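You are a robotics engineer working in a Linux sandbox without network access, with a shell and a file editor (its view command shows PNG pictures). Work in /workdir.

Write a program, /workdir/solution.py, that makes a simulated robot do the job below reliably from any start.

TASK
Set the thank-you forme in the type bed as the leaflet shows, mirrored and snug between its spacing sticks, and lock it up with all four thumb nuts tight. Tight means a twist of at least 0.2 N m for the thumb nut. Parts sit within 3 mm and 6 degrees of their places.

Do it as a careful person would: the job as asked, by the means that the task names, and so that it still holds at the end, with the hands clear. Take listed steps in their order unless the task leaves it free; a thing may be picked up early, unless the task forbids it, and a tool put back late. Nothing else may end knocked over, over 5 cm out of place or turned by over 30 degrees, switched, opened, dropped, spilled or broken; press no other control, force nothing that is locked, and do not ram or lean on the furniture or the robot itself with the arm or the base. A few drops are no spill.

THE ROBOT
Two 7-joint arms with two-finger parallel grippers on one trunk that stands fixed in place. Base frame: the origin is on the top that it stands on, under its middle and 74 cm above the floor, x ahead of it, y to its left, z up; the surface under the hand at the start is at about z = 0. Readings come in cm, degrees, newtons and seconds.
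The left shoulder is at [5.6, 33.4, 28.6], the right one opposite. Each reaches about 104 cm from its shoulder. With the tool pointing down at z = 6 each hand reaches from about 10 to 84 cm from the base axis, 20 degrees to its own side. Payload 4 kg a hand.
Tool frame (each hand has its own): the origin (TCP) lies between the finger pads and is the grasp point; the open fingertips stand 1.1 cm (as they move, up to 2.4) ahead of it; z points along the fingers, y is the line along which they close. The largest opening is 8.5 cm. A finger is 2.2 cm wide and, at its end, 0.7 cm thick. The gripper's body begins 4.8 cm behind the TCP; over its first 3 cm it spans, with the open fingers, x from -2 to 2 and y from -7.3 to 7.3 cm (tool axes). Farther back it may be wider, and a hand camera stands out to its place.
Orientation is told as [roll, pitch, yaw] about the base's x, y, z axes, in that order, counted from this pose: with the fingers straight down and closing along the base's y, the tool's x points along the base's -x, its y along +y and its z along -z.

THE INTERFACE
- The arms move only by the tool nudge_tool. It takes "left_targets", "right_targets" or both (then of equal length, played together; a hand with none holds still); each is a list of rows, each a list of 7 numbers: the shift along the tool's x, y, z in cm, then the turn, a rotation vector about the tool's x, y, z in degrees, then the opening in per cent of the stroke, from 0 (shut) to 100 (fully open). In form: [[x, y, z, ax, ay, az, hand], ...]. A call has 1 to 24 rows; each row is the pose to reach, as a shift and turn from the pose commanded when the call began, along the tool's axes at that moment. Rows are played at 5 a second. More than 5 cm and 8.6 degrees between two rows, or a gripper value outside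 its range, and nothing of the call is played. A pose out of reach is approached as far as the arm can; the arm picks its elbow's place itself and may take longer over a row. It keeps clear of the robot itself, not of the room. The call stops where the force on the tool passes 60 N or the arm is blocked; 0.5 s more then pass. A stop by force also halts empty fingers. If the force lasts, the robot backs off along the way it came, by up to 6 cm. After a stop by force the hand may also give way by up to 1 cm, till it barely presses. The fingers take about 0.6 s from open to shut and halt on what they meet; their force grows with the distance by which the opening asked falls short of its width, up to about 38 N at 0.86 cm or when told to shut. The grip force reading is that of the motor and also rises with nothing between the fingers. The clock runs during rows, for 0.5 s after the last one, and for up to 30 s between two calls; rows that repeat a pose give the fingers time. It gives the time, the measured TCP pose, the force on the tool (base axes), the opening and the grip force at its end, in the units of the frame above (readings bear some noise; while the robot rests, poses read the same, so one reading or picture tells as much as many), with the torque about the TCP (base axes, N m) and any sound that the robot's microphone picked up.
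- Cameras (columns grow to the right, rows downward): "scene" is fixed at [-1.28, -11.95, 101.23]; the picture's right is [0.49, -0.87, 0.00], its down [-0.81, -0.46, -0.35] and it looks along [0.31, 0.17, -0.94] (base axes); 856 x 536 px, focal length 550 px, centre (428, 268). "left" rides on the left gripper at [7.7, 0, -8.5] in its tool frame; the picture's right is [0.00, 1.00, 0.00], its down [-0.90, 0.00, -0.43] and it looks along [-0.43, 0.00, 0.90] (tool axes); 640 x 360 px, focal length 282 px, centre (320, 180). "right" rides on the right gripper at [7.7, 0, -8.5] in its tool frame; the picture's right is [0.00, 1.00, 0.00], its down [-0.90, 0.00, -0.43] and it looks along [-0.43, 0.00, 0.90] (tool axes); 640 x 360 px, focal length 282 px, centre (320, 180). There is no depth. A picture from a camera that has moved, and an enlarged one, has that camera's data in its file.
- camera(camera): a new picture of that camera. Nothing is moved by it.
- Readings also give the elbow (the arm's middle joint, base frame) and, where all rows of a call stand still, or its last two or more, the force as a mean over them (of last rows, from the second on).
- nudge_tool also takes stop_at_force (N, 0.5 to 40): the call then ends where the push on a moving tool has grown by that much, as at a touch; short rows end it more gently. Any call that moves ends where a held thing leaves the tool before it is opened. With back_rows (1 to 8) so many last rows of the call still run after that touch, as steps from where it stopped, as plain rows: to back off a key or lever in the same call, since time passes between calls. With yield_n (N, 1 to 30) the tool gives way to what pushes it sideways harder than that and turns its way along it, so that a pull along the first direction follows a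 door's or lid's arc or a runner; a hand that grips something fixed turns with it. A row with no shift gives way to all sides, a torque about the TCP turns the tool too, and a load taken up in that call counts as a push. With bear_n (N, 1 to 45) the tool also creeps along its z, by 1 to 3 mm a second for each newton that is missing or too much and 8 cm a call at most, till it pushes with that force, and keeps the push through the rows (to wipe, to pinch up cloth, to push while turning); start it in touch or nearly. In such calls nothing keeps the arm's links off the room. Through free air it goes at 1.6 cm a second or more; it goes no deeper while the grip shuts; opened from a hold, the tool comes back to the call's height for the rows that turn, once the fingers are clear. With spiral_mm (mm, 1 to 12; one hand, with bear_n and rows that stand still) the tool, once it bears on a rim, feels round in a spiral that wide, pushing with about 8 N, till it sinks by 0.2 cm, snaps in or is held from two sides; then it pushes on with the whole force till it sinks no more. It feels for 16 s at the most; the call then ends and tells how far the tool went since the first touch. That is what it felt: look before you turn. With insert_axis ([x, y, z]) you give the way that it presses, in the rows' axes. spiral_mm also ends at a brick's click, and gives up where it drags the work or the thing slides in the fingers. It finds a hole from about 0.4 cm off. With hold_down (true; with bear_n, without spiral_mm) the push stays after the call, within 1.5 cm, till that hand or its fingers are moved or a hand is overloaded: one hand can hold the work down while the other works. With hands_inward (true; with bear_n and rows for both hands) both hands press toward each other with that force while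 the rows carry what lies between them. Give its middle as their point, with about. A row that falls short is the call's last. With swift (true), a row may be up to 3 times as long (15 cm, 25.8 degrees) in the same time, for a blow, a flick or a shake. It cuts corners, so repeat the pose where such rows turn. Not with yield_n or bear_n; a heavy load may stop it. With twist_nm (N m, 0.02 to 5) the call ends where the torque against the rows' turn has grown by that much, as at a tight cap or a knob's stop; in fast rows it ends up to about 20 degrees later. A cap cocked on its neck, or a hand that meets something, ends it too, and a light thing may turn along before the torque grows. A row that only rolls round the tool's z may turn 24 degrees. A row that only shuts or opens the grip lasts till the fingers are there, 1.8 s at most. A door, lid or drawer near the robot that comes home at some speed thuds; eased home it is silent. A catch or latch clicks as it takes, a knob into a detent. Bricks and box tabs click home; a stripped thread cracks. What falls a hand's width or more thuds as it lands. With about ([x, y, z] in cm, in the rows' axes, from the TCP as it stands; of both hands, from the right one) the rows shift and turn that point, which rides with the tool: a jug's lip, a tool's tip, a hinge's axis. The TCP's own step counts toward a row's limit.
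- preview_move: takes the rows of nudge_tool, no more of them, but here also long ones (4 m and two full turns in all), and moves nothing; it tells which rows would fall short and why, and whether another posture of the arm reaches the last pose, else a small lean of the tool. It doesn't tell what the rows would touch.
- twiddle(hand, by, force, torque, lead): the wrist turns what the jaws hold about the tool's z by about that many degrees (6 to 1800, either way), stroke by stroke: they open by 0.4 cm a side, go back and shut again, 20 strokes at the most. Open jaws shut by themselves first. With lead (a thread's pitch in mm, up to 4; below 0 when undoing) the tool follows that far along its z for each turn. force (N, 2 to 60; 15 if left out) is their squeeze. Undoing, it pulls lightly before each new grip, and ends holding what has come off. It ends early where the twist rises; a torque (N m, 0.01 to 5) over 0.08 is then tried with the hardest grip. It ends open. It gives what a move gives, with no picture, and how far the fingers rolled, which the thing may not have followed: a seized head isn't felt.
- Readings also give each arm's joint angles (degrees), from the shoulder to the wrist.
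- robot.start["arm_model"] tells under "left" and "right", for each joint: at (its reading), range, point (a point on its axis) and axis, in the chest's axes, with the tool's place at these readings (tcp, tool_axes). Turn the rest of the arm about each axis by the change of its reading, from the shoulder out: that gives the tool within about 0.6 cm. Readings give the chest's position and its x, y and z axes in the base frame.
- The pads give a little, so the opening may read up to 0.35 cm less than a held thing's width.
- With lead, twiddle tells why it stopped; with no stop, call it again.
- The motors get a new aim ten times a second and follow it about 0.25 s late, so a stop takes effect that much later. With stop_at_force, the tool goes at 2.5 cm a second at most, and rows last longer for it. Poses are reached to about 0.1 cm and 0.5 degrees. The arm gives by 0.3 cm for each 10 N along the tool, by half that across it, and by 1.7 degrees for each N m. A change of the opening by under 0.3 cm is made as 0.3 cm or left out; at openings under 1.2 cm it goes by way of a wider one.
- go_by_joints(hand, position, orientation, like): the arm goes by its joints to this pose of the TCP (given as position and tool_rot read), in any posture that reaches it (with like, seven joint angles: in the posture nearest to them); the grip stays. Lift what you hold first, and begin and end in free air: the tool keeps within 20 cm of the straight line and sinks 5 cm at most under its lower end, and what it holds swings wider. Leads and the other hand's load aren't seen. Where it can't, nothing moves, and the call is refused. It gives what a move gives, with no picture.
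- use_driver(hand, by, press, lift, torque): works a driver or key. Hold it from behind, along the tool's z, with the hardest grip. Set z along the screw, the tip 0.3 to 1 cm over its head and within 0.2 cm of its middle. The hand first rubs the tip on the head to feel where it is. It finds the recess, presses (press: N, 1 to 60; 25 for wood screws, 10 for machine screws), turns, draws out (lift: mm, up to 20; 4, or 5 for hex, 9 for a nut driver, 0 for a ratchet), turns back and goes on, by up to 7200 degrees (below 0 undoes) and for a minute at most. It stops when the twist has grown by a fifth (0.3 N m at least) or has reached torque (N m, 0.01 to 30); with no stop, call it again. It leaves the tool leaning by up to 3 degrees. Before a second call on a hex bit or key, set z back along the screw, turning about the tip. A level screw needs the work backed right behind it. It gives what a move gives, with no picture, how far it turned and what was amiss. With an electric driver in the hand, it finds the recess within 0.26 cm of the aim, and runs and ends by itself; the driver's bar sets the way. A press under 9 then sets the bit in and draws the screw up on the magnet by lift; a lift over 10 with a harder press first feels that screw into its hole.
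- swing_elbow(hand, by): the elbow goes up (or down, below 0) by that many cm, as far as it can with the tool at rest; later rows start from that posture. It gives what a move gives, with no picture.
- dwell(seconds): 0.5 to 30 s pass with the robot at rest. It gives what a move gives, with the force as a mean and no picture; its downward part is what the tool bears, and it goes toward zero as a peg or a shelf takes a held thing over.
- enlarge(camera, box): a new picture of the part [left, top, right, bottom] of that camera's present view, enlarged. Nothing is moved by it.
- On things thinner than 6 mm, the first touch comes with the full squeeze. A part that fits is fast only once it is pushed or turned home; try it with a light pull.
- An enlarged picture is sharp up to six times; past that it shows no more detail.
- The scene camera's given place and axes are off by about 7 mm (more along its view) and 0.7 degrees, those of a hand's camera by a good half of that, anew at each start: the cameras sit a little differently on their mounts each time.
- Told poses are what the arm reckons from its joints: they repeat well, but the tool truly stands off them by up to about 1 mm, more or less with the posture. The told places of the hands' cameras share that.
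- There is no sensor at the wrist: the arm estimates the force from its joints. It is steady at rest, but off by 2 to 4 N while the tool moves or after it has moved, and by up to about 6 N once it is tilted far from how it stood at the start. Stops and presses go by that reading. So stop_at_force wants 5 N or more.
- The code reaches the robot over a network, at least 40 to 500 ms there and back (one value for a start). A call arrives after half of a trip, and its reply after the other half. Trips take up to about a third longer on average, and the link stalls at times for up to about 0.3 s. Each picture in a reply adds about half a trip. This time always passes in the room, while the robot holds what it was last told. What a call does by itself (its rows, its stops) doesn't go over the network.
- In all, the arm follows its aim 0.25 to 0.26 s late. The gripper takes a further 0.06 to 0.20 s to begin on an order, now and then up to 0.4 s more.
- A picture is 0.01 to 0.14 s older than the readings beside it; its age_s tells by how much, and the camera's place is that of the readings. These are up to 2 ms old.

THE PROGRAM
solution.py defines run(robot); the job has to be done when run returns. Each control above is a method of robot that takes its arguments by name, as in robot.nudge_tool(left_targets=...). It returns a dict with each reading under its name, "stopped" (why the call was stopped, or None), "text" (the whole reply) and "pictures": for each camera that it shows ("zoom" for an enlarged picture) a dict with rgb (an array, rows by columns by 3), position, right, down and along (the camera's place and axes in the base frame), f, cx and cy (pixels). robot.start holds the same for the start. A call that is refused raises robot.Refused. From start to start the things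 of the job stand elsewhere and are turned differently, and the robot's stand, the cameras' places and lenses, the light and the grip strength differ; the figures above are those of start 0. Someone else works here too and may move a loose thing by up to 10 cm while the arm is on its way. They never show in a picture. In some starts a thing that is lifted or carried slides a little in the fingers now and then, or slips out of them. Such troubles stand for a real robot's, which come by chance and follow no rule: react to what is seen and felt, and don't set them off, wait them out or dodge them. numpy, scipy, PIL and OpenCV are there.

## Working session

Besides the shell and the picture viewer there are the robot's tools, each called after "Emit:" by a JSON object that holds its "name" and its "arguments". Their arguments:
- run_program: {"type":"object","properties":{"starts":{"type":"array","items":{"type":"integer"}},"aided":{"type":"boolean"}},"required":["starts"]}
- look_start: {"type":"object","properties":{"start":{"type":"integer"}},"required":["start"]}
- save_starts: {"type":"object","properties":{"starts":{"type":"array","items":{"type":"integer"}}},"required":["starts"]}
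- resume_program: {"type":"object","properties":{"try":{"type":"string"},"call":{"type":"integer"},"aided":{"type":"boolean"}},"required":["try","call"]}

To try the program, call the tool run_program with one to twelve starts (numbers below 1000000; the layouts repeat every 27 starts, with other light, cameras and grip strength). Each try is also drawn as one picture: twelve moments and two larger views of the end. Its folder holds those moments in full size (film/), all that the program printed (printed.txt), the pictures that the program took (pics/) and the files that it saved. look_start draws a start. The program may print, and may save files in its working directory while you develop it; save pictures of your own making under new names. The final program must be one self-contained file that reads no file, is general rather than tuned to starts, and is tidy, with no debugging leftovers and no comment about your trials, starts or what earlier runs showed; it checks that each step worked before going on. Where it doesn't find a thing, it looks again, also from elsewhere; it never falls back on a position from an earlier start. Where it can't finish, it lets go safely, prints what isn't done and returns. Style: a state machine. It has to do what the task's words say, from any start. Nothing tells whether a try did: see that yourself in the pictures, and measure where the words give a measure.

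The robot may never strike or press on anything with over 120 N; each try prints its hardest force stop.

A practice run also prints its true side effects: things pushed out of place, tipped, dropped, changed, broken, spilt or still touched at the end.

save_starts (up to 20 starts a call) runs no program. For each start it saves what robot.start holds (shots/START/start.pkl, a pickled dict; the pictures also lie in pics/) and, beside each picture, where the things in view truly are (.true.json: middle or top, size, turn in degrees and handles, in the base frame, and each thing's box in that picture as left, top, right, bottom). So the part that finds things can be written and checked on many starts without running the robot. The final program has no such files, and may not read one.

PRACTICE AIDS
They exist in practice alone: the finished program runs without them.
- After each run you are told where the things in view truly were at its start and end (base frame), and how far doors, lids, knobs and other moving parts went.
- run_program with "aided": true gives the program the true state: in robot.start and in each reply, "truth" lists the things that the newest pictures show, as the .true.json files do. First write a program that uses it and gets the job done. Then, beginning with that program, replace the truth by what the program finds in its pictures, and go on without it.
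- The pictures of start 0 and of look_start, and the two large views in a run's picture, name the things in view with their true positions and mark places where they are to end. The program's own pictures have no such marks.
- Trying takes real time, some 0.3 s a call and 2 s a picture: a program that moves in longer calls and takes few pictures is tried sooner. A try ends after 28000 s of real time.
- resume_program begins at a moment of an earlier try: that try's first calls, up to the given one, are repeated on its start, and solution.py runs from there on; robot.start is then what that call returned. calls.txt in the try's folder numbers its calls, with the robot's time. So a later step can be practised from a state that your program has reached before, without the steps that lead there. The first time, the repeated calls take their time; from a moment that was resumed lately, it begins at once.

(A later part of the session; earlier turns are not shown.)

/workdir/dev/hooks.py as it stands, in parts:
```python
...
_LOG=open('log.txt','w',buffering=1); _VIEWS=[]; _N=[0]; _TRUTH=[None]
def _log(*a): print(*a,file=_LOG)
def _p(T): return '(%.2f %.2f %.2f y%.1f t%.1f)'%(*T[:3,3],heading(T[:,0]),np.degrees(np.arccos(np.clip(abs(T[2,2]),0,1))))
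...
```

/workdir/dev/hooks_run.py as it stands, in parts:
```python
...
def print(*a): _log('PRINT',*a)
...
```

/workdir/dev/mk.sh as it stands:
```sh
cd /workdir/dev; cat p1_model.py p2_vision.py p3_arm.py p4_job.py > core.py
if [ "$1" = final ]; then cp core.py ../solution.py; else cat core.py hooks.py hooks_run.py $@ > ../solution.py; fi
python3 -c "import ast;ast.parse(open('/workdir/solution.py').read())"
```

```bash
cd /workdir/dev && cat p4_job.py
```

```text
# ---------------------------------------------------------------- the job

# Where to look for parts, in the bed's frame.
SURVEY = [(36, 10), (8, 32), (-14, 6), (-16, 28), (-37, 26), (-36, 2)]
CASE_SIZE = (26, 23, 2.8)
LOOK_HEIGHT = 8       # of the hand over its grip when it looks at a part
CARRY_HEIGHT = 4.6    # of a carried part's foot over the table
SNUG = 0.12           # how far past touching a push is aimed; the arm gives by that much
NUT_TORQUE = 0.4
MOST_TRIES, MOST_TROUBLES = 12, 8


def around(point, radius):
    return np.add(point, np.c_[circle(radius, corners=8), np.zeros(8)])


def twins(shape, pose):
    """The poses in which a part looks the same as in this one."""
    step = {"stick": 180, "nut": 30}.get(shape.kind, 360)
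    return [pose @ turn(z=yaw) for yaw in range(0, 360, step)]


def deviation(shape, pose, goal):
    """How far a part is from a goal, as a shift and a turn in the goal's axes."""
    if shape is NUT:
        pose = pose @ turn(z=-heading((inv(goal) @ pose)[:, 0]))
    if shape.name in (STICK.name, "H", "O") and pose[:3, 0] @ goal[:3, 0] < 0:
        pose = pose @ turn(z=180)
    return between(goal, pose)


def foot(shape, pose):
    return apply(pose, shape.corners)[:, 2].min()


@dataclass
class Grip:
    """A way to hold a part: its pose in the tool's frame, and its width between the pads."""
    cost: float
    held: np.ndarray
    width: float

    def tool(self, pose):
        return pose @ inv(self.held)


def grips(thing, tip_height, square):
    """Ways to grip a thing from above, with the fingertips so high over its foot.

    A square grip is upright, in the middle and across the thing's own y."""
    shape, pose = thing.shape, thing.pose
    if shape is NUT:
        jaws = [(0, heading(pose[:, 0]) + yaw, shape.size[0]) for yaw in range(0, 180, 30)]
    else:
        jaws = [(12 * (axis != 1), heading(pose[:, axis]), shape.size[axis]) for axis in ([1] if square else range(3))
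                if abs(pose[2, axis]) < 0.7 and shape.size[axis] < STROKE - 1]
    leans = [0] if square else range(-30, 36, 5)
    offsets = (0, 2.5, -2.5) if shape.size[0] > STROKE and not square else [0]
    found = []
    for (cost, yaw, width), side, lean, offset in product(jaws, (-90, 90), leans, offsets):
        height = foot(shape, pose) + max(tip_height, 0.2 + 1.1 * abs(np.sin(np.radians(lean))))
        tool = (shift(*pose[:2, 3], height) @ turn(z=yaw + side) @ shift(offset) @ turn(y=lean)
                @ DOWN @ shift(z=-fingertip(width)))
        found.append(Grip(cost + abs(lean) + 6 * abs(offset), inv(tool) @ pose, width))
    return found


def finger_room(tool, opening, boxes):
    """The least distance of the fingers' lower parts from the boxes."""
    y, z = opening / 2, fingertip(opening)
    points = apply(tool, [(x, side * (y + out), z - up) for x in np.linspace(-1.1, 1.1, 5) for side in (-1, 1)
                          for out, up in ((0, 0), (0.75, 0), (0.75, 1.6), (1.6, 2.7))])
    return min(box_distance(points, *box).min() for box in boxes)


@dataclass
class Transfer:
    """A planned move of the present thing, and the state that ends it."""
    arm: Arm
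    grip: Grip
    opening: float
    goal: np.ndarray
    finish: object


class Job:
    """The state machine. Each state is a method that returns the next one."""

    def __init__(self, robot):
        self.rig = Rig(robot)
        self.arm = self.rig.arms[0]
        self.slots = leaflet_slots()
        self.bed = self.case = None
        self.things, self.survey_views = [], []
        self.slot = self.thing = self.transfer = self.lost_at = None
        self.troubles = 0

    def run(self):
        state = self.find_bed
        while state:
            try:
                state = state()
            except Trouble as trouble:
                print(f"{state.__name__}: {trouble}")
                self.troubles += 1
                if state == self.finish:
                    break
                state = self.recover if self.troubles < MOST_TROUBLES else self.finish
        left = [slot.label for slot in self.slots if not slot.done]
        print(f"Not done: {', '.join(left)}." if left else "The forme is set and locked up.")

    # ---- what is known of the table

    def floor(self, pose):
        """The level of the surface under a pose."""
        if self.in_bed(pose):
            return PLATE_Z
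        return CASE_Z if self.case and box_distance((*pose[:2, 3], 0), *self.case) < 0 else 0.0

    def in_bed(self, pose):
        return bool(np.all(np.abs((inv(self.bed) @ pose)[:2, 3] - BED_MIDDLE[:2]) < BED.size[:2] / 2))

    def boxes(self, pose):
        """What stands round a pose, the present thing apart."""
        boxes = [(self.bed @ place, size) for place, size in BED_BOXES]
        boxes += [(self.bed @ slot.pose, slot.shape.size) for slot in self.slots if slot.filled]
        boxes += [(thing.pose, thing.shape.size) for thing in self.things if thing is not self.thing]
        boxes = [box for box in boxes if apart(box[0], pose) < 16]
        if self.case and self.floor(pose) != CASE_Z:
            boxes.append(self.case)
        return boxes + [(self.bed @ shift(*BED_MIDDLE[:2]), BED.size)]

    def remember(self, seen):
        for thing in seen:
            if not any(slot.filled and slot.shape is thing.shape and apart(self.bed @ slot.pose, thing.pose) < 1
                       for slot in self.slots):
                self.things = [old for old in self.things if apart(old.pose, thing.pose) > 1.1] + [thing]

    def free_spots(self, thing):
        """Poses on bare table between a thing and the bed, the nearest first."""
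        shape = thing.shape
        bare = [(view, view.mask("table")) for view in self.survey_views]
        grid = np.array(list(product(np.linspace(-1, 1, 9), repeat=3))) * (shape.size / 2 + 2.5)
        places = sorted(product(np.arange(12, 60, 3.0), np.arange(-45, 50, 3.0)), key=lambda place: norm(
            place - thing.pose[:2, 3]) + 0.5 * norm(place - apply(self.bed, BED_MIDDLE)[:2]))
        for place, yaw in product(places, (0, 45, -45, 90)):
            pose = turn(z=yaw) @ thing.pose
            pose[:3, 3] = *place, thing.pose[2, 3] - foot(shape, thing.pose)
            area = apply(pose, grid) * (1, 1, 0)
            boxes = self.boxes(pose) + [box[:2] for box in self.rig.obstacles]
            if (all(box_distance(area + (0, 0, 0.7), *box).min() > 0.6 for box in boxes)
                    and np.any([sample(mask, view.project(area)[None])[0] for view, mask in bare], axis=0).all()):
                yield pose

    # ---- looking

    def look_at(self, point, height, arms=None, yaws=range(0, 360, 30)):
        """Brings a camera over the point, as squarely as the arms allow."""
        options = []
        for arm, yaw, lean, ahead, aside in product(arms or self.rig.arms, yaws, (0, 12, -12, 24, -24),
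                                                    (0.2, 0.5), (0, 0.35, -0.35)):
            outward = heading(point - arm.shoulder)
            attitude = turn(z=outward) @ turn(y=lean) @ turn(z=yaw - outward) @ DOWN
            sight = apply(turn(z=yaw), (ahead, aside, -1))
            x, y, z = sight @ (attitude @ CAMERA)[:3, :3]
            if abs(x / z) < 0.55 and -0.3 < y / z < 0.1:
                tool = shift(*(point - sight * height - apply(attitude, CAMERA[:3, 3]))) @ attitude
                cost = (60 * norm(sight[:2]) + abs(lean) + 15 * (arm is not self.arm)
                        + abs(arm.roll(tool) - arm.roll(arm.pose)) / 20)
                options.append((cost, arm, tool))
        for _, arm, tool in sorted(options, key=lambda option: option[0]):
            if arm.reaches(tool):
                self.arm, arm.opening = arm, STROKE
                arm.travel(tool)
                return
        raise Trouble("no camera can be brought there")

    def look_at_bed(self):
        """Takes a picture from where the hand is, and renews the bed's pose from it."""
        view = self.arm.look(apply(self.bed, BED_MIDDLE + BED.corners))
        bed = fit(BED, self.bed @ shift(*BED_MIDDLE) @ shift(*-BED_MIDDLE), [view], (0.1, 0.1, 0.05, 0.02, 0.02, 0.2), 0.3)
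        if bed.quality < 0.35:
            raise Trouble("the bed is not where it was")
        self.bed = shift(*bed.pose[:3, 3]) @ turn(z=heading(bed.pose[:, 0]))
        return view

    def scan(self, point, height, radius, sorts):
        """Looks down on the table round a point and notes what lies there."""
        self.look_at(point, height)
        view = self.arm.look(around(point, radius))
        self.survey_views = self.survey_views[-11:] + [view]
        for pose, length, width in view.blobs("case", CASE_Z):
            if abs(length - CASE_SIZE[0]) < 2.5 and abs(width - CASE_SIZE[1]) < 2.5:
                self.case = pose @ shift(z=-CASE_Z), CASE_SIZE
        seen = find_plain_parts(view, self.floor)
        for place in clues(view, "sort", point, radius + 3) if sorts else ():
            seen += find_sorts(view, place, 2.2, self.floor)
        self.remember(thing for thing in seen if min(box_distance(thing.pose[:3, 3], *box[:2])
                                                     for box in self.rig.obstacles) > -2)

    def see_again(self, view, thing):
        """The thing as the view shows it near its known pose, or None."""
        shape = thing.shape
        if shape.kind == "sort":
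            seen = [sort for sort in find_sorts(view, thing.pose[:3, 3], 1.2, self.floor) if sort.shape is shape]
            seen = seen[0] if seen else None
        else:
            ways = [thing.pose, thing.pose @ turn(z=180)] if shape is BAR else [thing.pose]
            seen = best_fit(shape, ways, [view])
        if seen is None or seen.quality < GOOD_FIT:
            return None
        if shape.name != "H" or self.in_bed(seen.pose):
            seen.pose = thing.pose @ motion(deviation(shape, seen.pose, thing.pose))
        return seen

    def measure_hold(self):
        """Sees how the thing sits in the fingers. Tells whether it has stayed as it was gripped."""
        arm, grip, shape = self.arm, self.transfer.grip, self.thing.shape
        if not arm.holding:
            raise Trouble(f"the {shape.name} has left the fingers")
        tool = arm.pose
        view = arm.look(apply(tool @ grip.held, 1.2 * shape.corners))
        pads = shift(z=fingertip(grip.width) - 0.5)
        x, quality = fit_edges(shape, [view],
                               lambda x, view: inv(view.pose) @ tool @ pads @ motion(x) @ inv(pads) @ grip.held,
                               (0.3, 0.03, 0.3, 0.3, 5, 0.3), 0.5)
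        self.hold = x, quality
        slid = quality < 0.4 or abs(x[2]) > 0.12 or abs(x[4]) > 2.5
        if not slid:
            x, quality = fit_edges(shape, [view],
                                   lambda x, view: inv(view.pose) @ tool @ pads @ motion(x) @ inv(pads) @ grip.held,
                                   (0.3, 0.03, 0.005, 0.1, 0.1, 0.2), 0.25)
        if quality > 0.4:
            grip.held = pads @ motion(x) @ inv(pads) @ grip.held
        return not slid

    # ---- planning

    def plan(self, thing, options, goals, finish, slack=0.35):
        """The cheapest Transfer that takes the thing to one of the goals, or None."""
        def workable(arm, tool):
            return arm.reaches(tool) and arm.reaches(raised(tool, LOOK_HEIGHT))

        picks, boxes = [], self.boxes(thing.pose)
        for grip in options:
            tool = grip.tool(thing.pose)
            arms = [arm for arm in self.rig.arms if workable(arm, tool)]
            spare = next((spare for spare in (1.4, 0.9, 0.5)
                          if arms and finger_room(tool, grip.width + spare, boxes) > 0.08), None)
            if spare:
                picks += [(grip.cost - 15 * spare + 6 * (arm is not self.arm) + abs(arm.roll(tool)) ** 3 / 4e5
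                           + 6 * max(0, 3 - arm.clearance(tool)), arm, grip, grip.width + spare) for arm in arms]
        for goal in goals if picks else ():
            boxes = self.boxes(goal)
            moves = [(cost + abs(arm.roll(grip.tool(twin))) ** 3 / 4e5, Transfer(arm, grip, opening, twin, finish))
                     for cost, arm, grip, opening in picks for twin in twins(thing.shape, goal)]
            for _, move in sorted(moves, key=lambda pair: pair[0]):
                tool = move.grip.tool(move.goal)
                if workable(move.arm, tool) and finger_room(tool, move.grip.width + 2 * slack, boxes) > 0.05:
                    return move
        return None

    def plan_fitting(self, thing):
        """The move that ends with the thing in its slot."""
        shape, goal = thing.shape, self.bed @ self.slot.pose
        if shape is BAR:
            return self.plan(thing, grips(thing, 0.7, True),
                             [raised(goal, drop) for drop in (0.9, 1.8)], self.lay_bar)
        if shape is NUT:
            return self.plan(thing, grips(thing, 0.45, True), [goal], self.start_nut)
        options = grips(thing, STICK.size[2] + 0.14, True)
        for grip in options:
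            grip.held = grip.held @ shift(-0.2)
        return self.plan(thing, options, [goal], self.slide_sort)

    def plan_approach(self, thing):
        """The move that brings the thing to where it can be fitted from."""
        shape = thing.shape
        options = grips(thing, 0.75 if shape.kind == "sort" else 0.3, False)
        if shape.kind in ("sort", "stick"):
            offsets = [(0.08, 1.5)] if shape is STICK else [(0.3, 1.5), (0.3, 2.5), (1.6, 1.5), (1.6, 3.9)]
            goals = [self.bed @ self.slot.pose @ shift(*offset) for offset in offsets]

            def onward(moved):
                return self.plan(moved, options, goals, self.put_down)
        else:
            onward = self.plan_fitting
        spots = (spot for spot in self.free_spots(thing) if onward(Thing(shape, spot)))
        return onward(thing) or self.plan(thing, options, islice(spots, 40), self.put_down)

    def before_slot(self, thing):
        """Whether a sort or stick stands on the plate, ready to be slid into its slot."""
        x, y, z, *turned = deviation(thing.shape, thing.pose, self.bed @ self.slot.pose)
        return -0.4 < x < 2.5 and -0.4 < y < 4.6 and abs(z) < 0.3 and norm(turned) < 12

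    # ---- states

    def find_bed(self):
        for arm in self.rig.arms:
            self.bed = find_bed(arm.look())
            if self.bed is not None:
                return self.calibrate
        for bearing, arm in product((25, 0, 50), self.rig.arms):
            for yaw in (60, 100):
                arm.fly(shift(*arm.shoulder[:2], 34) @ turn(z=-arm.side * bearing) @ shift(30)
                        @ turn(z=-arm.side * (yaw - bearing / 2)) @ turn(y=-12) @ DOWN)
                self.bed = find_bed(arm.look())
                if self.bed is not None:
                    return self.calibrate
        raise Trouble("the bed is not to be seen")

    def calibrate(self):
        self.rig.obstacles = ROBOT_BOXES + [(self.bed @ pose, *rest) for pose, *rest in ROOM_BOXES]
        for arm in self.rig.arms[::-1]:
            middle = shift(*apply(self.bed, BED_MIDDLE))
            rolls = np.array([-135, -80, -25, 25, 80, 135]) * (1 if arm.roll(arm.pose) < 0 else -1)
            views = []
            for roll, aside in zip(rolls, (8, -8, 8, -8, 8, -8)):
                poses = [middle @ turn(z=arm.bearing(middle)) @ turn(y=-lean) @ turn(z=180 + roll)
                         @ shift(2, y, 18) @ DOWN for lean in (0, 8, -8, 16) for y in (aside, -aside, 0)]
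                pose = next(filter(arm.reaches, poses), None)
                if pose is not None:
                    arm.travel(pose)
                    views.append(arm.look(apply(self.bed, BED_MIDDLE + 1.1 * BED.corners)))
            x, quality = fit_edges(
                BED, views, lambda x, view: inv(view.pose @ motion(x[6:])) @ self.bed @ motion(x),
                (2, 2, 0.01, 0.02, 0.02, 5, 0.4, 0.4, 0.6, 0.4, 0.4, 0.4), 1.5)
            if len(views) < 3 or quality < GOOD_FIT:
                raise Trouble("the cameras could not be calibrated on the bed")
            self.bed = self.bed @ motion(x * (1, 1, 0, 0, 0, 1, *[0] * 6))
            arm.mount_error = arm.mount_error @ motion(x[6:])
            rim = apply(self.bed, BED_MIDDLE + (BED.edges[:, 0] - BED_MIDDLE) * (1.25, 1.25, 0))
            colours = np.vstack([sample(view.log_colour, view.project(rim)[None])[0][view.shows(rim)]
                                 for view in views])
            arm.table_colour = np.median(colours - colours[:, 1:2], axis=0)
            self.arm = arm
        return self.survey

    def survey(self):
        for spot in SURVEY:
            self.scan(apply(self.bed, (*spot, 0)), 34, 17 if spot[0] > BED_X else 30, spot[0] > BED_X)
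        return self.next_step

    def next_step(self):
        self.thing = self.lost_at = None
        self.slot = next((slot for slot in self.slots if not slot.done), None)
        if self.slot is None:
            return self.finish
        return self.tighten if self.slot.filled else self.choose

    def choose(self):
        """Settles on the part for the present slot and on its next move."""
        self.slot.tries += 1
        if self.slot.tries > MOST_TRIES:
            return self.finish
        candidates = [thing for thing in self.things if thing.shape is self.slot.shape]
        for self.thing in sorted(candidates, key=lambda thing: apart(thing.pose, self.bed @ self.slot.pose)):
            if self.thing.shape.kind in ("sort", "stick") and self.before_slot(self.thing):
                if self.thing.shape is STICK:
                    return self.push_stick
                self.transfer = self.plan_fitting(self.thing)
            else:
                self.transfer = self.plan_approach(self.thing)
            if self.transfer:
                return self.pick
        return self.search

    def search(self):
        """Looks for the missing part: where it was lost, then over the whole table."""
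        shape = self.slot.shape
        self.things = [thing for thing in self.things if thing.shape is not shape]
        aside = apply(turn(z=140 * self.slot.tries), (5, 0, 0))
        spots = [apply(self.bed, (*spot, 0)) + aside for spot in SURVEY + [BED_MIDDLE[:2]]]
        if self.lost_at is not None:
            spots = sorted(spots + [self.lost_at], key=lambda spot: norm(spot - self.lost_at))
        for spot in spots:
            self.scan(spot, 30, 18, shape.kind == "sort")
            if any(thing.shape is shape for thing in self.things):
                break
        return self.choose

    def lose(self, place):
        self.things = [thing for thing in self.things if thing is not self.thing]
        self.lost_at = np.array([*place[:2, 3], 0])
        return self.search

    def pick(self):
        thing, grip = self.thing, self.transfer.grip
        arm = self.arm = self.transfer.arm
        arm.opening = self.transfer.opening
        arm.travel(raised(grip.tool(thing.pose), LOOK_HEIGHT))
        if self.in_bed(thing.pose):
            self.look_at_bed()
        seen = self.see_again(arm.look(apply(thing.pose, thing.shape.corners * (1 + 1.6 / thing.shape.size))), thing)
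        if seen is None:
            return self.lose(thing.pose)
        change = between(thing.pose, seen.pose)
        thing.pose = seen.pose
        if norm(change[:3]) > 0.5 or norm(change[3:]) > 5:
            return self.choose
        tool = grip.tool(thing.pose)
        if arm.line(raised(tool, 2.6)) or arm.feel(tool, 8):
            raise Trouble("the fingers met something on their way down")
        arm.settle(tool, 0.05)
        arm.set_fingers(0)
        if abs(arm.gap - grip.width) > 0.35:
            arm.set_fingers(self.transfer.opening)
            raise Trouble(f"the fingers did not close squarely on the {thing.shape.name}")
        grip.held = shift(*between(arm.pose, tool)[:3] * (1, 0, 1)) @ grip.held
        return self.slide_sort if self.transfer.finish == self.slide_sort else self.carry

    def carry(self):
        """Takes the thing over its goal, just clear of all that stands on the way."""
        arm, shape, goal = self.arm, self.thing.shape, self.transfer.goal
        stopped = arm.line(raised(arm.pose, CARRY_HEIGHT - foot(shape, self.thing.pose)), step=1.2)
        if stopped:
            raise Trouble(stopped)
        arm.travel(raised(self.transfer.grip.tool(goal), CARRY_HEIGHT - foot(shape, goal)), step=2.5)
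        self.measure_hold()
        return self.transfer.finish

    def let_go(self, slack=0.35):
        arm = self.arm
        self.thing.pose = self.transfer.goal
        arm.set_fingers(self.transfer.grip.width + 2 * slack)
        arm.line(raised(arm.pose, 2), raised(arm.pose, LOOK_HEIGHT))

    def put_down(self):
        tool = self.transfer.grip.tool(self.transfer.goal)
        self.arm.feel(raised(tool, -0.06))
        self.let_go()
        return self.choose

    def slide_sort(self):
        """Sets the sort against its neighbour and the stick above its line, with a light push."""
        arm, grip = self.arm, self.transfer.grip
        goal = self.transfer.goal = self.bed @ self.slot.pose
        ahead = between(goal, self.thing.pose)[1]
        way = [self.thing.pose @ shift(z=0.12), goal @ shift(0.25, ahead, 0.12), goal @ shift(0.25, 0.1, 0.08),
               goal @ shift(-SNUG, 0.05, 0.06), goal @ shift(-SNUG, -SNUG, 0.05), goal @ shift(-SNUG / 2, -SNUG / 2)]
        arm.line(*map(grip.tool, way), step=0.4, stop_at_force=10)
        self.let_go()
        return self.check

    def push_stick(self):
        """Pushes the stick up to the line above it and along to the side fence, with shut fingers."""
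        def pusher(x, y, z, yaw):
            return self.bed @ self.slot.pose @ shift(x, y, z + fingertip(0) - 0.25) @ turn(z=yaw) @ DOWN

        end, side = STICK.size[0] / 2 + 1.1, STICK.size[1] / 2 + 0.72
        ways = [(arm, yaw) for arm in (self.arm, self.arm.other) for yaw in (0, 180)
                if all(arm.reaches(pusher(x, 2, z, yaw)) for x in (0, end) for z in (0, LOOK_HEIGHT))]
        if not ways:
            raise Trouble("no hand reaches the stick")
        arm, yaw = min(ways, key=lambda way: (way[0] is not self.arm, abs(
            way[0].roll(pusher(0, 0, 0, way[1])) - way[0].roll(way[0].pose))))
        self.arm = arm
        arm.opening = 4.0
        arm.travel(pusher(0, 1, LOOK_HEIGHT, yaw))
        seen = self.see_again(self.look_at_bed(), self.thing)
        if seen is None:
            return self.lose(self.thing.pose)
        x, y = np.maximum(deviation(STICK, seen.pose, self.bed @ self.slot.pose)[:2], 0) + 0.5
        arm.set_fingers(0)
        across, along = ((0, side + y), (0, side - SNUG)), ((end + x, 0.5), (end - SNUG, 0.5))
        for start, stop in (across, along):
            if arm.line(pusher(*start, 3, yaw)) or arm.feel(pusher(*start, 0, yaw)):
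                raise Trouble("the fingers met something on their way down")
            arm.feel(pusher(*stop, 0, yaw), 8, step=0.3)
            arm.line(pusher(*start, 0, yaw), pusher(*start, 3, yaw), step=1.2)
        self.thing.pose = self.bed @ self.slot.pose
        arm.opening = 4.0
        arm.line(pusher(0, 0, LOOK_HEIGHT, yaw), step=3)
        return self.check

    def aim_over_studs(self):
        """Holds the part just over its studs. Returns the tool's pose with the part in its slot."""
        arm, shape = self.arm, self.thing.shape
        self.look_at_bed()
        goal = self.bed @ self.slot.pose
        if shape is NUT:
            goal = goal @ turn(z=heading((inv(goal) @ arm.pose @ self.transfer.grip.held)[:, 0]))
        seated = self.transfer.grip.tool(goal)
        arm.settle(raised(seated, STUD_Z + 0.25 - foot(shape, goal)))
        return seated

    def lay_bar(self):
        """Threads the bar onto its studs as far as the fingers have room, and lets it slide home."""
        drop = self.transfer.goal[2, 3] - self.slot.pose[2, 3]
        low = raised(self.aim_over_studs(), drop)
        self.arm.feel(low, 5, step=0.15)
        if self.arm.pose[2, 3] > low[2, 3] + 0.3:
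            raise Trouble("the bar did not go onto its studs")
        self.transfer.goal = self.bed @ self.slot.pose
        self.let_go(0.2)
        return self.check

    def start_nut(self):
        """Sets the nut on its stud, down to where the thread begins."""
        seated = self.aim_over_studs()
        self.arm.feel(raised(seated, 0.4), 5, step=0.15)
        if self.arm.pose[2, 3] > seated[2, 3] + 0.85:
            raise Trouble("the nut did not go onto its stud")
        self.things.remove(self.thing)
        self.slot.filled = True
        return self.tighten

    def tighten(self):
        arm = self.arm
        for _ in range(6):
            reply = self.rig.call("twiddle", hand=arm.name, by=1800, lead=1, torque=NUT_TORQUE)
            arm.opening = arm.gap
            if reply["stopped"]:
                break
        arm.line(raised(arm.pose, 2), raised(arm.pose, LOOK_HEIGHT))
        self.slot.tight = "torque asked" in (reply["stopped"] or "")
        return self.check

    def check(self):
        """Sees whether the part sits in its slot."""
        slot = self.slot
        self.look_at_bed()
        goal = self.bed @ slot.pose
        view = self.arm.look(apply(goal, slot.shape.corners * (1 + 1.6 / slot.shape.size)))
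        seen = fit(slot.shape, goal, [view], reach=0.3)
        error = deviation(slot.shape, seen.pose, goal)
        self.checked = seen, error
        if seen.quality > 0.45 and norm(error[:3]) < 0.15 and norm(error[3:]) < 3:
            slot.filled = True
            self.things = [thing for thing in self.things if thing is not self.thing]
            return self.next_step
        return self.lose(goal)

    def recover(self):
        """Frees the hand after a trouble and takes the step up again."""
        arm = self.arm
        if arm.holding:
            arm.feel(raised(arm.pose, -6))
            arm.set_fingers(arm.gap + 0.8)
        place = arm.pose
        arm.line(raised(place, max(0, 11 - place[2, 3])))
        arm.set_fingers(STROKE)
        if self.slot is None:
            return self.find_bed
        return self.lose(place)

    def finish(self):
        """Takes both hands away, open."""
        for arm in (self.arm, self.arm.other):
            if not arm.parked:
                arm.opening = STROKE
                arm.park()
        return None


def run(robot):
    Job(robot).run()
```

```bash
cd /workdir/dev && sed -i "s/^def _log(\*a): print(\*a,file=_LOG)/def _log(*a): _LOG.write(' '.join(map(str,a))+'\\\\n')/" hooks.py && grep -n "def _log" hooks.py && sh mk.sh
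```

```text
5:def _log(*a): _LOG.write(' '.join(map(str,a))+'\n')
```

Emit:
{"name": "run_program", "arguments": {"starts": [0], "aided": true}}

```text
start 0: the program ran to its end; ended at 373 s after 225 calls; force stops 0; side effects: none; picture: runs/008_start0/film.png
truly, at the start (base frame, cm): spacing stick middle [21.5, -13.6, 0.7], turned -115.0 degrees; letter t type middle [33.3, 30.8, 1.7], turned -89.0 degrees; letter h type middle [40.1, 42.9, 1.7], turned 91.0 degrees; letter a type middle [26.4, 24.7, 1.7], turned -86.0 degrees; letter n type middle [26.2, 36.7, 1.7], turned -89.0 degrees; letter k type middle [40.4, 24.9, 1.7], turned 89.0 degrees; spacing stick middle [29.7, -19.1, 0.7], turned -78.0 degrees; heart ornament middle [33.1, 42.8, 1.7], turned -93.0 degrees; letter y type middle [40.2, 36.9, 1.7], turned -89.0 degrees; letter o type middle [26.3, 30.7, 1.7], turned -87.0 degrees; letter u type middle [33.4, 24.8, 1.7], turned 91.0 degrees; heart ornament middle [26.1, 42.7, 1.7], turned 95.0 degrees; spacing stick middle [39.3, -14.9, 0.7], turned -105.0 degrees; lock bar middle [50.0, -9.5, 0.7], turned 177.0 degrees; lock bar middle [50.8, -23.0, 0.7], turned 60.0 degrees; thumb nut middle [21.1, -22.9, 0.8], turned -74.0 degrees
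truly, at the end (base frame, cm): spacing stick middle [21.5, -13.6, 0.7], turned -115.0 degrees; letter t type middle [33.3, 30.8, 1.7], turned -89.0 degrees; letter h type middle [40.1, 42.9, 1.7], turned 91.0 degrees; letter a type middle [26.4, 24.7, 1.7], turned -86.0 degrees; letter n type middle [26.2, 36.7, 1.7], turned -89.0 degrees; letter k type middle [40.4, 24.9, 1.7], turned 89.0 degrees; spacing stick middle [29.7, -19.1, 0.7], turned -78.0 degrees; heart ornament middle [33.1, 42.8, 1.7], turned -93.0 degrees; letter y type middle [40.2, 36.9, 1.7], turned -89.0 degrees; letter o type middle [26.3, 30.7, 1.7], turned -87.0 degrees; letter u type middle [33.4, 24.8, 1.7], turned 91.0 degrees; heart ornament middle [26.1, 42.7, 1.7], turned 95.0 degrees; spacing stick middle [46.0, 2.9, 1.7], turned -90.0 degrees; lock bar middle [50.0, -9.5, 0.7], turned 177.0 degrees; lock bar middle [50.8, -23.0, 0.7], turned 60.0 degrees; thumb nut middle [21.1, -22.9, 0.8], turned -74.0 degrees
```

```bash
cd /workdir/runs/008_start0 && grep -v '^   #' log.txt | cut -c1-220 | head -120
```

```text
STATE find_bed  #0 real 0
STATE calibrate  #2 real 1
  fit calibrate bed [-0.19, -0.19, -0.0, -0.0, 0.0, -0.02, 0.1, 0.24, -0.14, -0.13, -0.26, -0.09] q0.91
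  fit calibrate bed [0.05, -0.01, 0.0, -0.0, 0.0, -0.01, 0.12, 0.24, 0.62, -0.08, 0.08, -0.07] q0.92
 bed (46.67 -3.61 0.00 y89.9 t0.0) ([0.12, 0.24, 0.62, -0.08, 0.08, -0.07], array([ 0.11,  0.  , -0.25], dtype=float32)) ([0.1, 0.24, -0.14, -0.13, -0.26, -0.09], array([ 0.14,  0.  , -0.26], dtype=float32))
STATE survey  #29 real 33
 case (33.41 33.80 0.00 y90.7 t0.0) found ['A', 'K', 'K', 'R', 'T', 'Y', 'b nut', 'b nut', 'b nut', 'b nut', 'k bar', 'k bar', 'stick', 'stick', 'stick']
  thing A (26.44 24.72 1.65 y93.5 t0.0) q0.78 ~a type d(0.04 0.02 -0.05) y-1 tilt0
  thing Y (40.32 36.93 1.65 y90.9 t0.0) q0.94 ~y type d(0.12 0.03 -0.05) y-0 tilt0
  thing K (40.48 24.90 1.65 y-91.0 t0.0) q0.86 ~k type d(0.08 -0.00 -0.05) y-0 tilt0
  thing K (40.23 42.99 1.65 y-89.2 t0.0) q0.65 ~h type d(0.13 0.09 -0.05) y-0 tilt0
  thing R (40.39 30.91 1.65 y87.4 t0.0) q0.90 
  thing T (33.37 30.80 1.65 y90.5 t0.0) q0.87 ~t type d(0.07 0.00 -0.05) y-0 tilt0
  thing spacing stick (39.31 -14.92 0.70 y74.7 t0.0) q0.99 ~spacing d(0.01 -0.02 -0.00) y-0 tilt0
  thing thumb nut (36.97 -36.78 0.80 y119.1 t0.0) q0.78 
  thing thumb nut (34.56 -30.66 0.80 y110.0 t0.0) q0.82 
  thing thumb nut (41.61 -26.02 0.80 y162.1 t0.0) q0.79 
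  thing spacing stick (29.63 -19.00 0.70 y102.2 t0.0) q0.97 ~spacing d(-0.07 0.10 -0.00) y0 tilt0
  thing spacing stick (21.53 -13.56 0.70 y65.7 t0.0) q0.94 ~spacing d(0.03 0.04 -0.00) y1 tilt0
  thing lock bar (50.02 -9.53 0.65 y-3.6 t0.0) q1.00 ~lock ba d(0.02 -0.03 -0.05) y-1 tilt0
  thing lock bar (50.78 -23.08 0.65 y-120.1 t0.0) q1.00 ~lock ba d(-0.02 -0.08 -0.05) y-0 tilt0
  thing thumb nut (21.00 -22.80 0.80 y129.0 t0.0) q0.77 ~thumb n d(-0.10 0.10 -0.00) y23 tilt0
STATE choose spacing stick 1 #43 real 53
 plan right put_down cost 0 w1.2 open 2.6 (39.31 -14.92 2.73 y74.7 t0.0) -> (44.57 2.97 1.70 y89.9 t0.0)
STATE pick spacing stick 1 #43 real 54
 seen spacing stick (39.25 -15.01 0.69 y74.7 t0.0) q0.94 ~spacing d(-0.05 -0.11 -0.01) y-0 tilt0
PRINT pick: the fingers met something on their way down
STATE recover spacing stick 1 #48 real 60
STATE search spacing stick 1 #50 real 63
 case (33.41 33.80 0.00 y90.7 t0.0) found ['A', 'K', 'K', 'R', 'T', 'Y', 'b nut', 'b nut', 'b nut', 'b nut', 'k bar', 'k bar', 'stick', 'stick', 'stick']
  thing spacing stick (29.62 -19.06 0.70 y102.1 t0.0) q0.96 ~spacing d(-0.08 0.04 -0.00) y0 tilt0
  thing spacing stick (21.52 -13.64 0.70 y65.5 t0.0) q0.97 ~spacing d(0.02 -0.04 -0.00) y0 tilt0
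  thing spacing stick (38.74 -22.58 0.70 y74.5 t0.0) q0.99 ~spacing d(-0.06 0.02 -0.00) y-1 tilt0
STATE choose spacing stick 1 #52 real 64
 plan right put_down cost 0 w1.2 open 2.6 (38.74 -22.58 2.73 y74.5 t0.0) -> (44.57 2.97 1.70 y89.9 t0.0)
STATE pick spacing stick 1 #52 real 65
 seen spacing stick (38.75 -22.64 0.69 y74.4 t0.0) q0.95 ~spacing d(-0.05 -0.04 -0.01) y-1 tilt0
STATE carry spacing stick 1 #57 real 69
  fit measure_hold spacing stick [-0.08, -0.01, 0.17, -0.01, -0.03, -0.12] q0.91
 hold False spacing stick (44.58 2.94 5.06 y89.8 t0.4) q0.00 ~spacing d(-0.02 -0.16 -0.14) y-0 tilt0
STATE put_down spacing stick 1 #60 real 74
STATE choose spacing stick 1 #63 real 79
STATE push_stick spacing stick 1 #63 real 79
  fit look_at_bed bed [-0.09, -0.02, -0.03, -0.0, -0.0, 0.01] q0.92
 seen spacing stick (44.58 3.04 1.70 y90.3 t0.0) q0.97 ~spacing d(-0.02 -0.06 -0.00) y0 tilt0
STATE check spacing stick 1 #75 real 96
  fit look_at_bed bed [0.11, -0.14, 0.16, 0.01, -0.01, -0.09] q0.71
  fit check spacing stick [-0.15, 0.22, -0.01, -0.0, -0.0, 0.09] q0.87
STATE search spacing stick 1 #77 real 96
 case (33.41 33.80 0.00 y90.7 t0.0) found ['A', 'K', 'K', 'R', 'T', 'Y', 'b nut', 'b nut', 'b nut', 'b nut', 'k bar', 'k bar', 'stick']
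  thing spacing stick (46.00 2.86 1.70 y90.0 t0.0) q0.98 ~spacing d(0.00 -0.04 -0.00) y-0 tilt0
STATE choose spacing stick 1 #79 real 98
STATE push_stick spacing stick 1 #79 real 98
  fit look_at_bed bed [-0.09, 0.14, -0.13, -0.01, 0.0, 0.03] q0.87
 seen spacing stick (46.02 2.76 1.69 y90.0 t0.0) q0.89 ~spacing d(0.02 -0.14 -0.01) y-0 tilt0
STATE check spacing stick 1 #91 real 114
  fit look_at_bed bed [0.1, -0.12, 0.14, 0.01, -0.01, -0.11] q0.70
  fit check spacing stick [-0.16, 0.21, -0.01, 0.0, -0.0, 0.2] q0.88
STATE search spacing stick 1 #93 real 115
 case (33.41 33.80 0.00 y90.7 t0.0) found ['A', 'K', 'K', 'R', 'T', 'Y', 'b nut', 'b nut', 'b nut', 'b nut', 'k bar', 'k bar', 'stick']
  thing spacing stick (46.01 2.90 1.70 y90.1 t0.0) q0.96 ~spacing d(0.01 -0.00 -0.00) y0 tilt0
STATE choose spacing stick 1 #95 real 117
STATE push_stick spacing stick 1 #95 real 117
  fit look_at_bed bed [-0.1, 0.16, -0.13, -0.01, 0.0, 0.08] q0.85
 seen spacing stick (45.99 2.73 1.69 y89.9 t0.0) q0.93 ~spacing d(-0.01 -0.17 -0.01) y-0 tilt0
STATE check spacing stick 1 #107 real 133
  fit look_at_bed bed [0.08, -0.12, 0.12, 0.01, -0.0, -0.13] q0.68
  fit check spacing stick [-0.15, 0.2, -0.01, 0.0, -0.0, 0.24] q0.88
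STATE search spacing stick 1 #109 real 134
 case (33.41 33.80 0.00 y90.7 t0.0) found ['A', 'K', 'K', 'R', 'T', 'Y', 'b nut', 'b nut', 'b nut', 'b nut', 'k bar', 'k bar', 'stick']
  thing spacing stick (46.00 2.91 1.70 y90.0 t0.0) q0.95 ~spacing d(0.00 0.01 -0.00) y-0 tilt0
STATE choose spacing stick 1 #111 real 136
STATE push_stick spacing stick 1 #111 real 136
  fit look_at_bed bed [-0.08, 0.1, -0.12, -0.01, 0.0, 0.09] q0.85
 seen spacing stick (46.02 2.77 1.69 y90.0 t0.0) q0.85 ~spacing d(0.02 -0.13 -0.01) y0 tilt0
STATE check spacing stick 1 #123 real 152
  fit look_at_bed bed [0.09, -0.16, 0.13, 0.01, -0.01, -0.03] q0.72
  fit check spacing stick [-0.16, 0.23, -0.01, 0.0, -0.0, 0.18] q0.87
STATE search spacing stick 1 #125 real 152
 case (33.41 33.80 0.00 y90.7 t0.0) found ['A', 'K', 'K', 'R', 'T', 'Y', 'b nut', 'b nut', 'b nut', 'b nut', 'k bar', 'k bar', 'stick']
  thing spacing stick (45.99 2.90 1.70 y90.0 t0.0) q0.97 ~spacing d(-0.11 -0.00 -0.00) y-0 tilt0
STATE choose spacing stick 1 #127 real 154
STATE push_stick spacing stick 1 #127 real 154
  fit look_at_bed bed [-0.09, 0.16, -0.12, -0.01, 0.0, 0.09] q0.88
 seen spacing stick (46.02 2.77 1.69 y89.9 t0.0) q0.92 ~spacing d(-0.08 -0.13 -0.01) y-0 tilt0
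STATE check spacing stick 1 #139 real 171
  fit look_at_bed bed [0.12, -0.18, 0.13, 0.01, -0.01, -0.03] q0.80
  fit check spacing stick [-0.19, 0.25, -0.01, 0.0, -0.0, 0.08] q0.88
STATE search spacing stick 1 #141 real 172
 case (33.41 33.80 0.00 y90.7 t0.0) found ['A', 'K', 'K', 'R', 'T', 'Y', 'b nut', 'b nut', 'b nut', 'b nut', 'k bar', 'k bar', 'stick']
  thing spacing stick (46.01 2.85 1.70 y90.0 t0.0) q0.97 ~spacing d(-0.09 -0.05 -0.00) y0 tilt0
STATE choose spacing stick 1 #143 real 174
STATE push_stick spacing stick 1 #143 real 174
  fit look_at_bed bed [-0.1, 0.19, -0.14, -0.01, 0.0, 0.05] q0.88
 seen spacing stick (46.01 2.78 1.69 y89.9 t0.0) q0.87 ~spacing d(-0.09 -0.12 -0.01) y-0 tilt0
STATE check spacing stick 1 #155 real 189
  fit look_at_bed bed [0.05, -0.13, 0.12, 0.01, -0.0, -0.09] q0.69
  fit check spacing stick [-0.16, 0.21, -0.01, 0.0, -0.0, 0.12] q0.88
STATE search spacing stick 1 #157 real 190
 case (33.41 33.80 0.00 y90.7 t0.0) found ['A', 'K', 'K', 'R', 'T', 'Y', 'b nut', 'b nut', 'b nut', 'b nut', 'k bar', 'k bar', 'stick']
  thing spacing stick (46.01 2.85 1.70 y89.9 t0.0) q0.98 ~spacing d(-0.09 -0.05 -0.00) y-0 tilt0
STATE choose spacing stick 1 #159 real 192
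STATE push_stick spacing stick 1 #159 real 192
  fit look_at_bed bed [-0.08, 0.12, -0.13, -0.01, 0.0, 0.03] q0.88
 seen spacing stick (46.03 2.78 1.69 y90.0 t0.0) q0.88 ~spacing d(-0.07 -0.12 -0.01) y0 tilt0
STATE check spacing stick 1 #171 real 206
  fit look_at_bed bed [0.1, -0.12, 0.14, 0.01, -0.01, -0.08] q0.72
  fit check spacing stick [-0.17, 0.23, -0.01, 0.0, -0.0, 0.19] q0.87
STATE search spacing stick 1 #173 real 207
 case (33.41 33.80 0.00 y90.7 t0.0) found ['A', 'K', 'K', 'R', 'T', 'Y', 'b nut', 'b nut', 'b nut', 'b nut', 'k bar', 'k bar', 'stick']
  thing spacing stick (46.02 2.89 1.70 y90.1 t0.0) q0.97 ~spacing d(-0.08 -0.01 -0.00) y0 tilt0
STATE choose spacing stick 1 #175 real 209
STATE push_stick spacing stick 1 #175 real 209
  fit look_at_bed bed [-0.08, 0.12, -0.14, -0.01, 0.0, 0.08] q0.85
 seen spacing stick (46.03 2.75 1.69 y89.9 t0.0) q0.87 ~spacing d(-0.07 -0.15 -0.01) y-0 tilt0
STATE check spacing stick 1 #187 real 224
  fit look_at_bed bed [0.08, -0.12, 0.13, 0.01, -0.01, -0.08] q0.70
  fit check spacing stick [-0.17, 0.2, -0.01, 0.0, -0.0, 0.2] q0.90
STATE search spacing stick 1 #189 real 225
 case (33.41 33.80 0.00 y90.7 t0.0) found ['A', 'K', 'K', 'R', 'T', 'Y', 'b nut', 'b nut', 'b nut', 'b nut', 'k bar', 'k bar', 'stick']
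```

View /workdir/runs/008_start0/film.png

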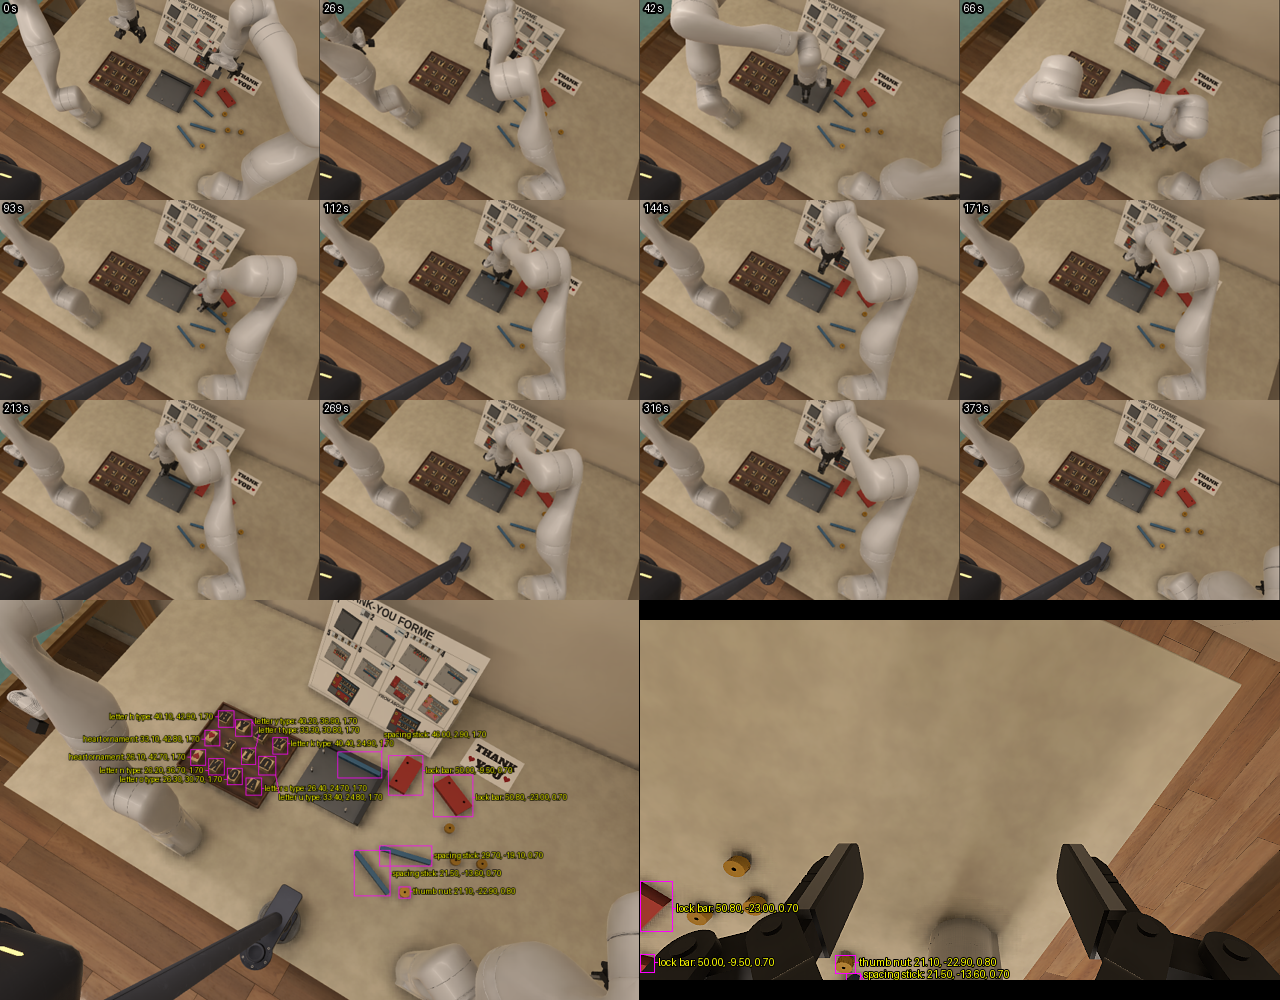

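```bash
cd /workdir/runs/008_start0 && awk '/#43 real/{f=1} f{print} /#79 real/{exit}' log.txt | grep '^   #' | cut -c1-260; ls pics | head -60 | tr '\n' ' '
```

```text
   #44 nudge r n22  [40.71,-20.92,14.45] [-0.1,0.0,-154.1] [0.1,-0.3,1.8] 2.55 q [ 13 116  44  14] t87  
   #45 nudge r n9  [39.33,-14.96,10.76] [-0.2,0.2,-105.3] [0.4,-1.4,1.7] 2.55 q [  0 116  38  47] t89  
   #46 look right f439
   #47 nudge r n5  [39.21,-15.0,5.32] [0.2,-0.2,-105.3] [-0.4,-2.0,1.3] 2.55 q [  0 119  28  46] t91  
   #48 nudge r n9 {'stop_at_force': 8} [39.33,-15.04,3.77] [0.3,-0.2,-105.3] [-0.7,-0.3,1.8] 2.55 q [  0 119  26  46] t93 stopped in row 7 (right hand): the force on the tool changed by as much as was asked; the  
   #49 nudge r n6  [39.25,-15.12,10.96] [0.3,-0.1,-105.3] [0.3,-0.7,0.5] 2.55 q [  0 116  38  46] t95  
   #50 nudge r n3  [39.25,-15.13,10.93] [0.2,-0.2,-105.3] [0.4,-0.8,0.6] 8.5 q [  0 116  38  46] t97  
   #51 nudge r n5  [38.52,-16.44,21.55] [-0.2,-0.1,-119.9] [-0.2,-0.2,-0.5] 8.5 q [  2 109  58  34] t99  
   #52 look right f373
   #53 nudge r n5  [38.72,-22.62,10.72] [0.1,0.2,-105.5] [-0.2,0.4,1.1] 2.55 q [  0 122  35  58] t101  
   #54 look right f439
   #55 nudge r n5  [38.75,-22.64,5.3] [0.0,0.1,-105.6] [-0.1,-0.2,2.0] 2.55 q [  2 125  24  59] t103  
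   #56 nudge r n9 {'stop_at_force': 8} [38.78,-22.64,2.71] [0.0,0.1,-105.6] [0.1,0.5,1.6] 2.55 q [  1 126  20  59] t105  
   #57 nudge r n3  [38.79,-22.64,2.72] [0.0,0.2,-105.6] [0.1,0.6,1.6] 1.19 q [  1 126  20  59] t107  
   #58 nudge r n6  [38.77,-22.63,7.37] [-0.3,-0.1,-105.6] [-0.1,-1.7,0.2] 1.19 q [  2 124  29  58] t109  
   #59 nudge r n13  [44.58,3.03,7.26] [0.4,0.1,-90.3] [0.0,-0.3,-0.2] 1.19 q [-1 88 48 46] t112  
   #60 look right f297
   #61 nudge r n11 {'stop_at_force': 6} [44.62,3.04,3.84] [0.1,-0.1,-90.0] [-0.2,-0.6,1.5] 1.19 q [-1 88 44 46] t115  
   #62 nudge r n3  [44.54,3.08,3.87] [-0.3,-0.2,-89.9] [-1.7,0.1,1.7] 1.85 q [-1 88 45 46] t117  
   #63 nudge r n8  [44.58,3.05,11.88] [-0.2,-0.2,-89.9] [1.2,1.3,1.5] 1.89 q [-2 85 56 46] t119  
   #64 nudge r n3  [45.05,2.91,11.8] [-0.2,-0.2,-89.9] [0.5,0.4,1.9] 3.99 q [-2 84 56 46] t121  
   #65 look right f369
   #66 nudge r n3  [45.05,2.91,11.82] [0.3,0.0,-89.9] [-0.4,0.8,2.2] 0.0 q [-2 85 55 46] t123  
   #67 nudge r n5  [42.8,2.81,6.86] [-0.4,0.0,-90.3] [-0.4,0.7,0.9] 0.0 q [ 0 90 47 46] t124  
   #68 nudge r n10 {'stop_at_force': 6} [42.74,2.8,3.8] [0.0,0.2,-90.3] [-0.2,-2.0,1.5] 0.0 q [ 0 92 42 46] t127  
   #69 nudge r n10 {'stop_at_force': 8} [44.31,2.83,3.87] [-0.4,-0.2,-89.9] [-1.7,-0.1,1.6] 0.0 q [ 0 89 45 47] t130 stopped in row 9 (right hand): the force on the tool changed by as much as was asked; the  
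   #70 nudge r n7  [42.71,2.8,6.75] [0.1,0.0,-89.9] [0.3,0.4,-0.1] 0.0 q [-1 91 46 45] t132  
   #71 nudge r n7  [45.64,11.17,6.85] [0.1,0.0,-89.9] [-1.2,-0.6,0.8] 0.0 q [-1 71 57 42] t134  
   #72 nudge r n10 {'stop_at_force': 6} [45.55,11.18,3.9] [0.1,0.0,-90.4] [-2.1,0.9,1.8] 0.0 q [-1 73 54 41] t136  
   #73 nudge r n5 {'stop_at_force': 8} [45.54,10.47,3.86] [0.0,0.3,-89.7] [-2.1,3.2,2.6] 0.0 q [-1 74 52 42] t138  
   #74 nudge r n6  [45.71,10.96,6.74] [-0.2,-0.4,-90.2] [1.1,0.9,-0.2] 0.0 q [-1 71 58 41] t140  
   #75 nudge r n6  [46.07,2.72,11.76] [0.1,-0.1,-90.2] [0.3,0.9,-0.1] 3.99 q [ 0 83 56 48] t142  
   #76 look right f370
   #77 look right f434
   #78 nudge r n5  [46.25,1.2,21.54] [-0.1,0.3,-89.7] [-0.4,0.3,1.3] 8.5 q [-1 77 69 50] t144  
   #79 look right f366
000_left.json 000_left.png 000_right.json 000_right.png 000_scene.json 000_scene.png 001_left.json 001_left.png 002_right.json 002_right.png 007_zoom.json 007_zoom.png 010_zoom.json 010_zoom.png 012_zoom.json 012_zoom.png 015_zoom.json 015_zoom.png 017_zoom.json 017_zoom.png 020_zoom.json 020_zoom.png 024_zoom.json 024_zoom.png 027_zoom.json 027_zoom.png 030_zoom.json 030_zoom.png 032_zoom.json 032_zoom.png 035_zoom.json 035_zoom.png 037_zoom.json 037_zoom.png 040_zoom.json 040_zoom.png 042_zoom.json 042_zoom.png 045_zoom.json 045_zoom.png 048_zoom.json 048_zoom.png 050_zoom.json 050_zoom.png 056_zoom.json 056_zoom.png 060_zoom.json 060_zoom.png 068_zoom.json 068_zoom.png 070_zoom.json 070_zoom.png 078_zoom.json 078_zoom.png 084_zoom.json 084_zoom.png 097_zoom.json 097_zoom.png 098_zoom.json 098_zoom.png 
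```

```bash
cd /workdir/runs/008_start0 && sed -n 1,12p calls.txt | cut -c1-200; sed -n 44,50p calls.txt | cut -c1-300; ls pics/*.png | wc -l; python3 -c "
import pickle;v=pickle.load(open('views.pkl','rb'));print(len(v),[x['n'] for x in v][:30])"; cat pics/097_zoom.json; ls
```

```text
1 0.1 s camera
2 0.4 s camera
3 3.3 s swing_elbow
4 8.5 s nudge_tool
5 11.1 s nudge_tool
6 11.2 s enlarge
7 14.1 s nudge_tool
8 14.2 s enlarge
9 17.1 s nudge_tool
10 17.3 s enlarge
11 19.9 s nudge_tool
12 20.1 s enlarge
44 86.6 s nudge_tool
45 89.1 s nudge_tool
46 89.2 s enlarge
47 91.1 s nudge_tool
48 93.1 s nudge_tool
49 95.0 s nudge_tool
50 96.7 s nudge_tool
67
64 [1, 2, 6, 8, 10, 12, 14, 16, 19, 21, 23, 25, 27, 29, 31, 33, 35, 37, 39, 43, 46, 52, 54, 60, 65, 76, 77, 79, 81, 92]
{"position": [46.01, 10.46, 20.18], "right": [1.0, -0.0031, 0.0025], "down": [-0.0039, -0.902, 0.4315], "along": [0.001, -0.4315, -0.9021], "f": 370.2, "cx": 420.4, "cy": 236.5, "age_s": 0.033}calls.txt
film
film.png
log.txt
pics
printed.txt
solution.py
views.pkl
```

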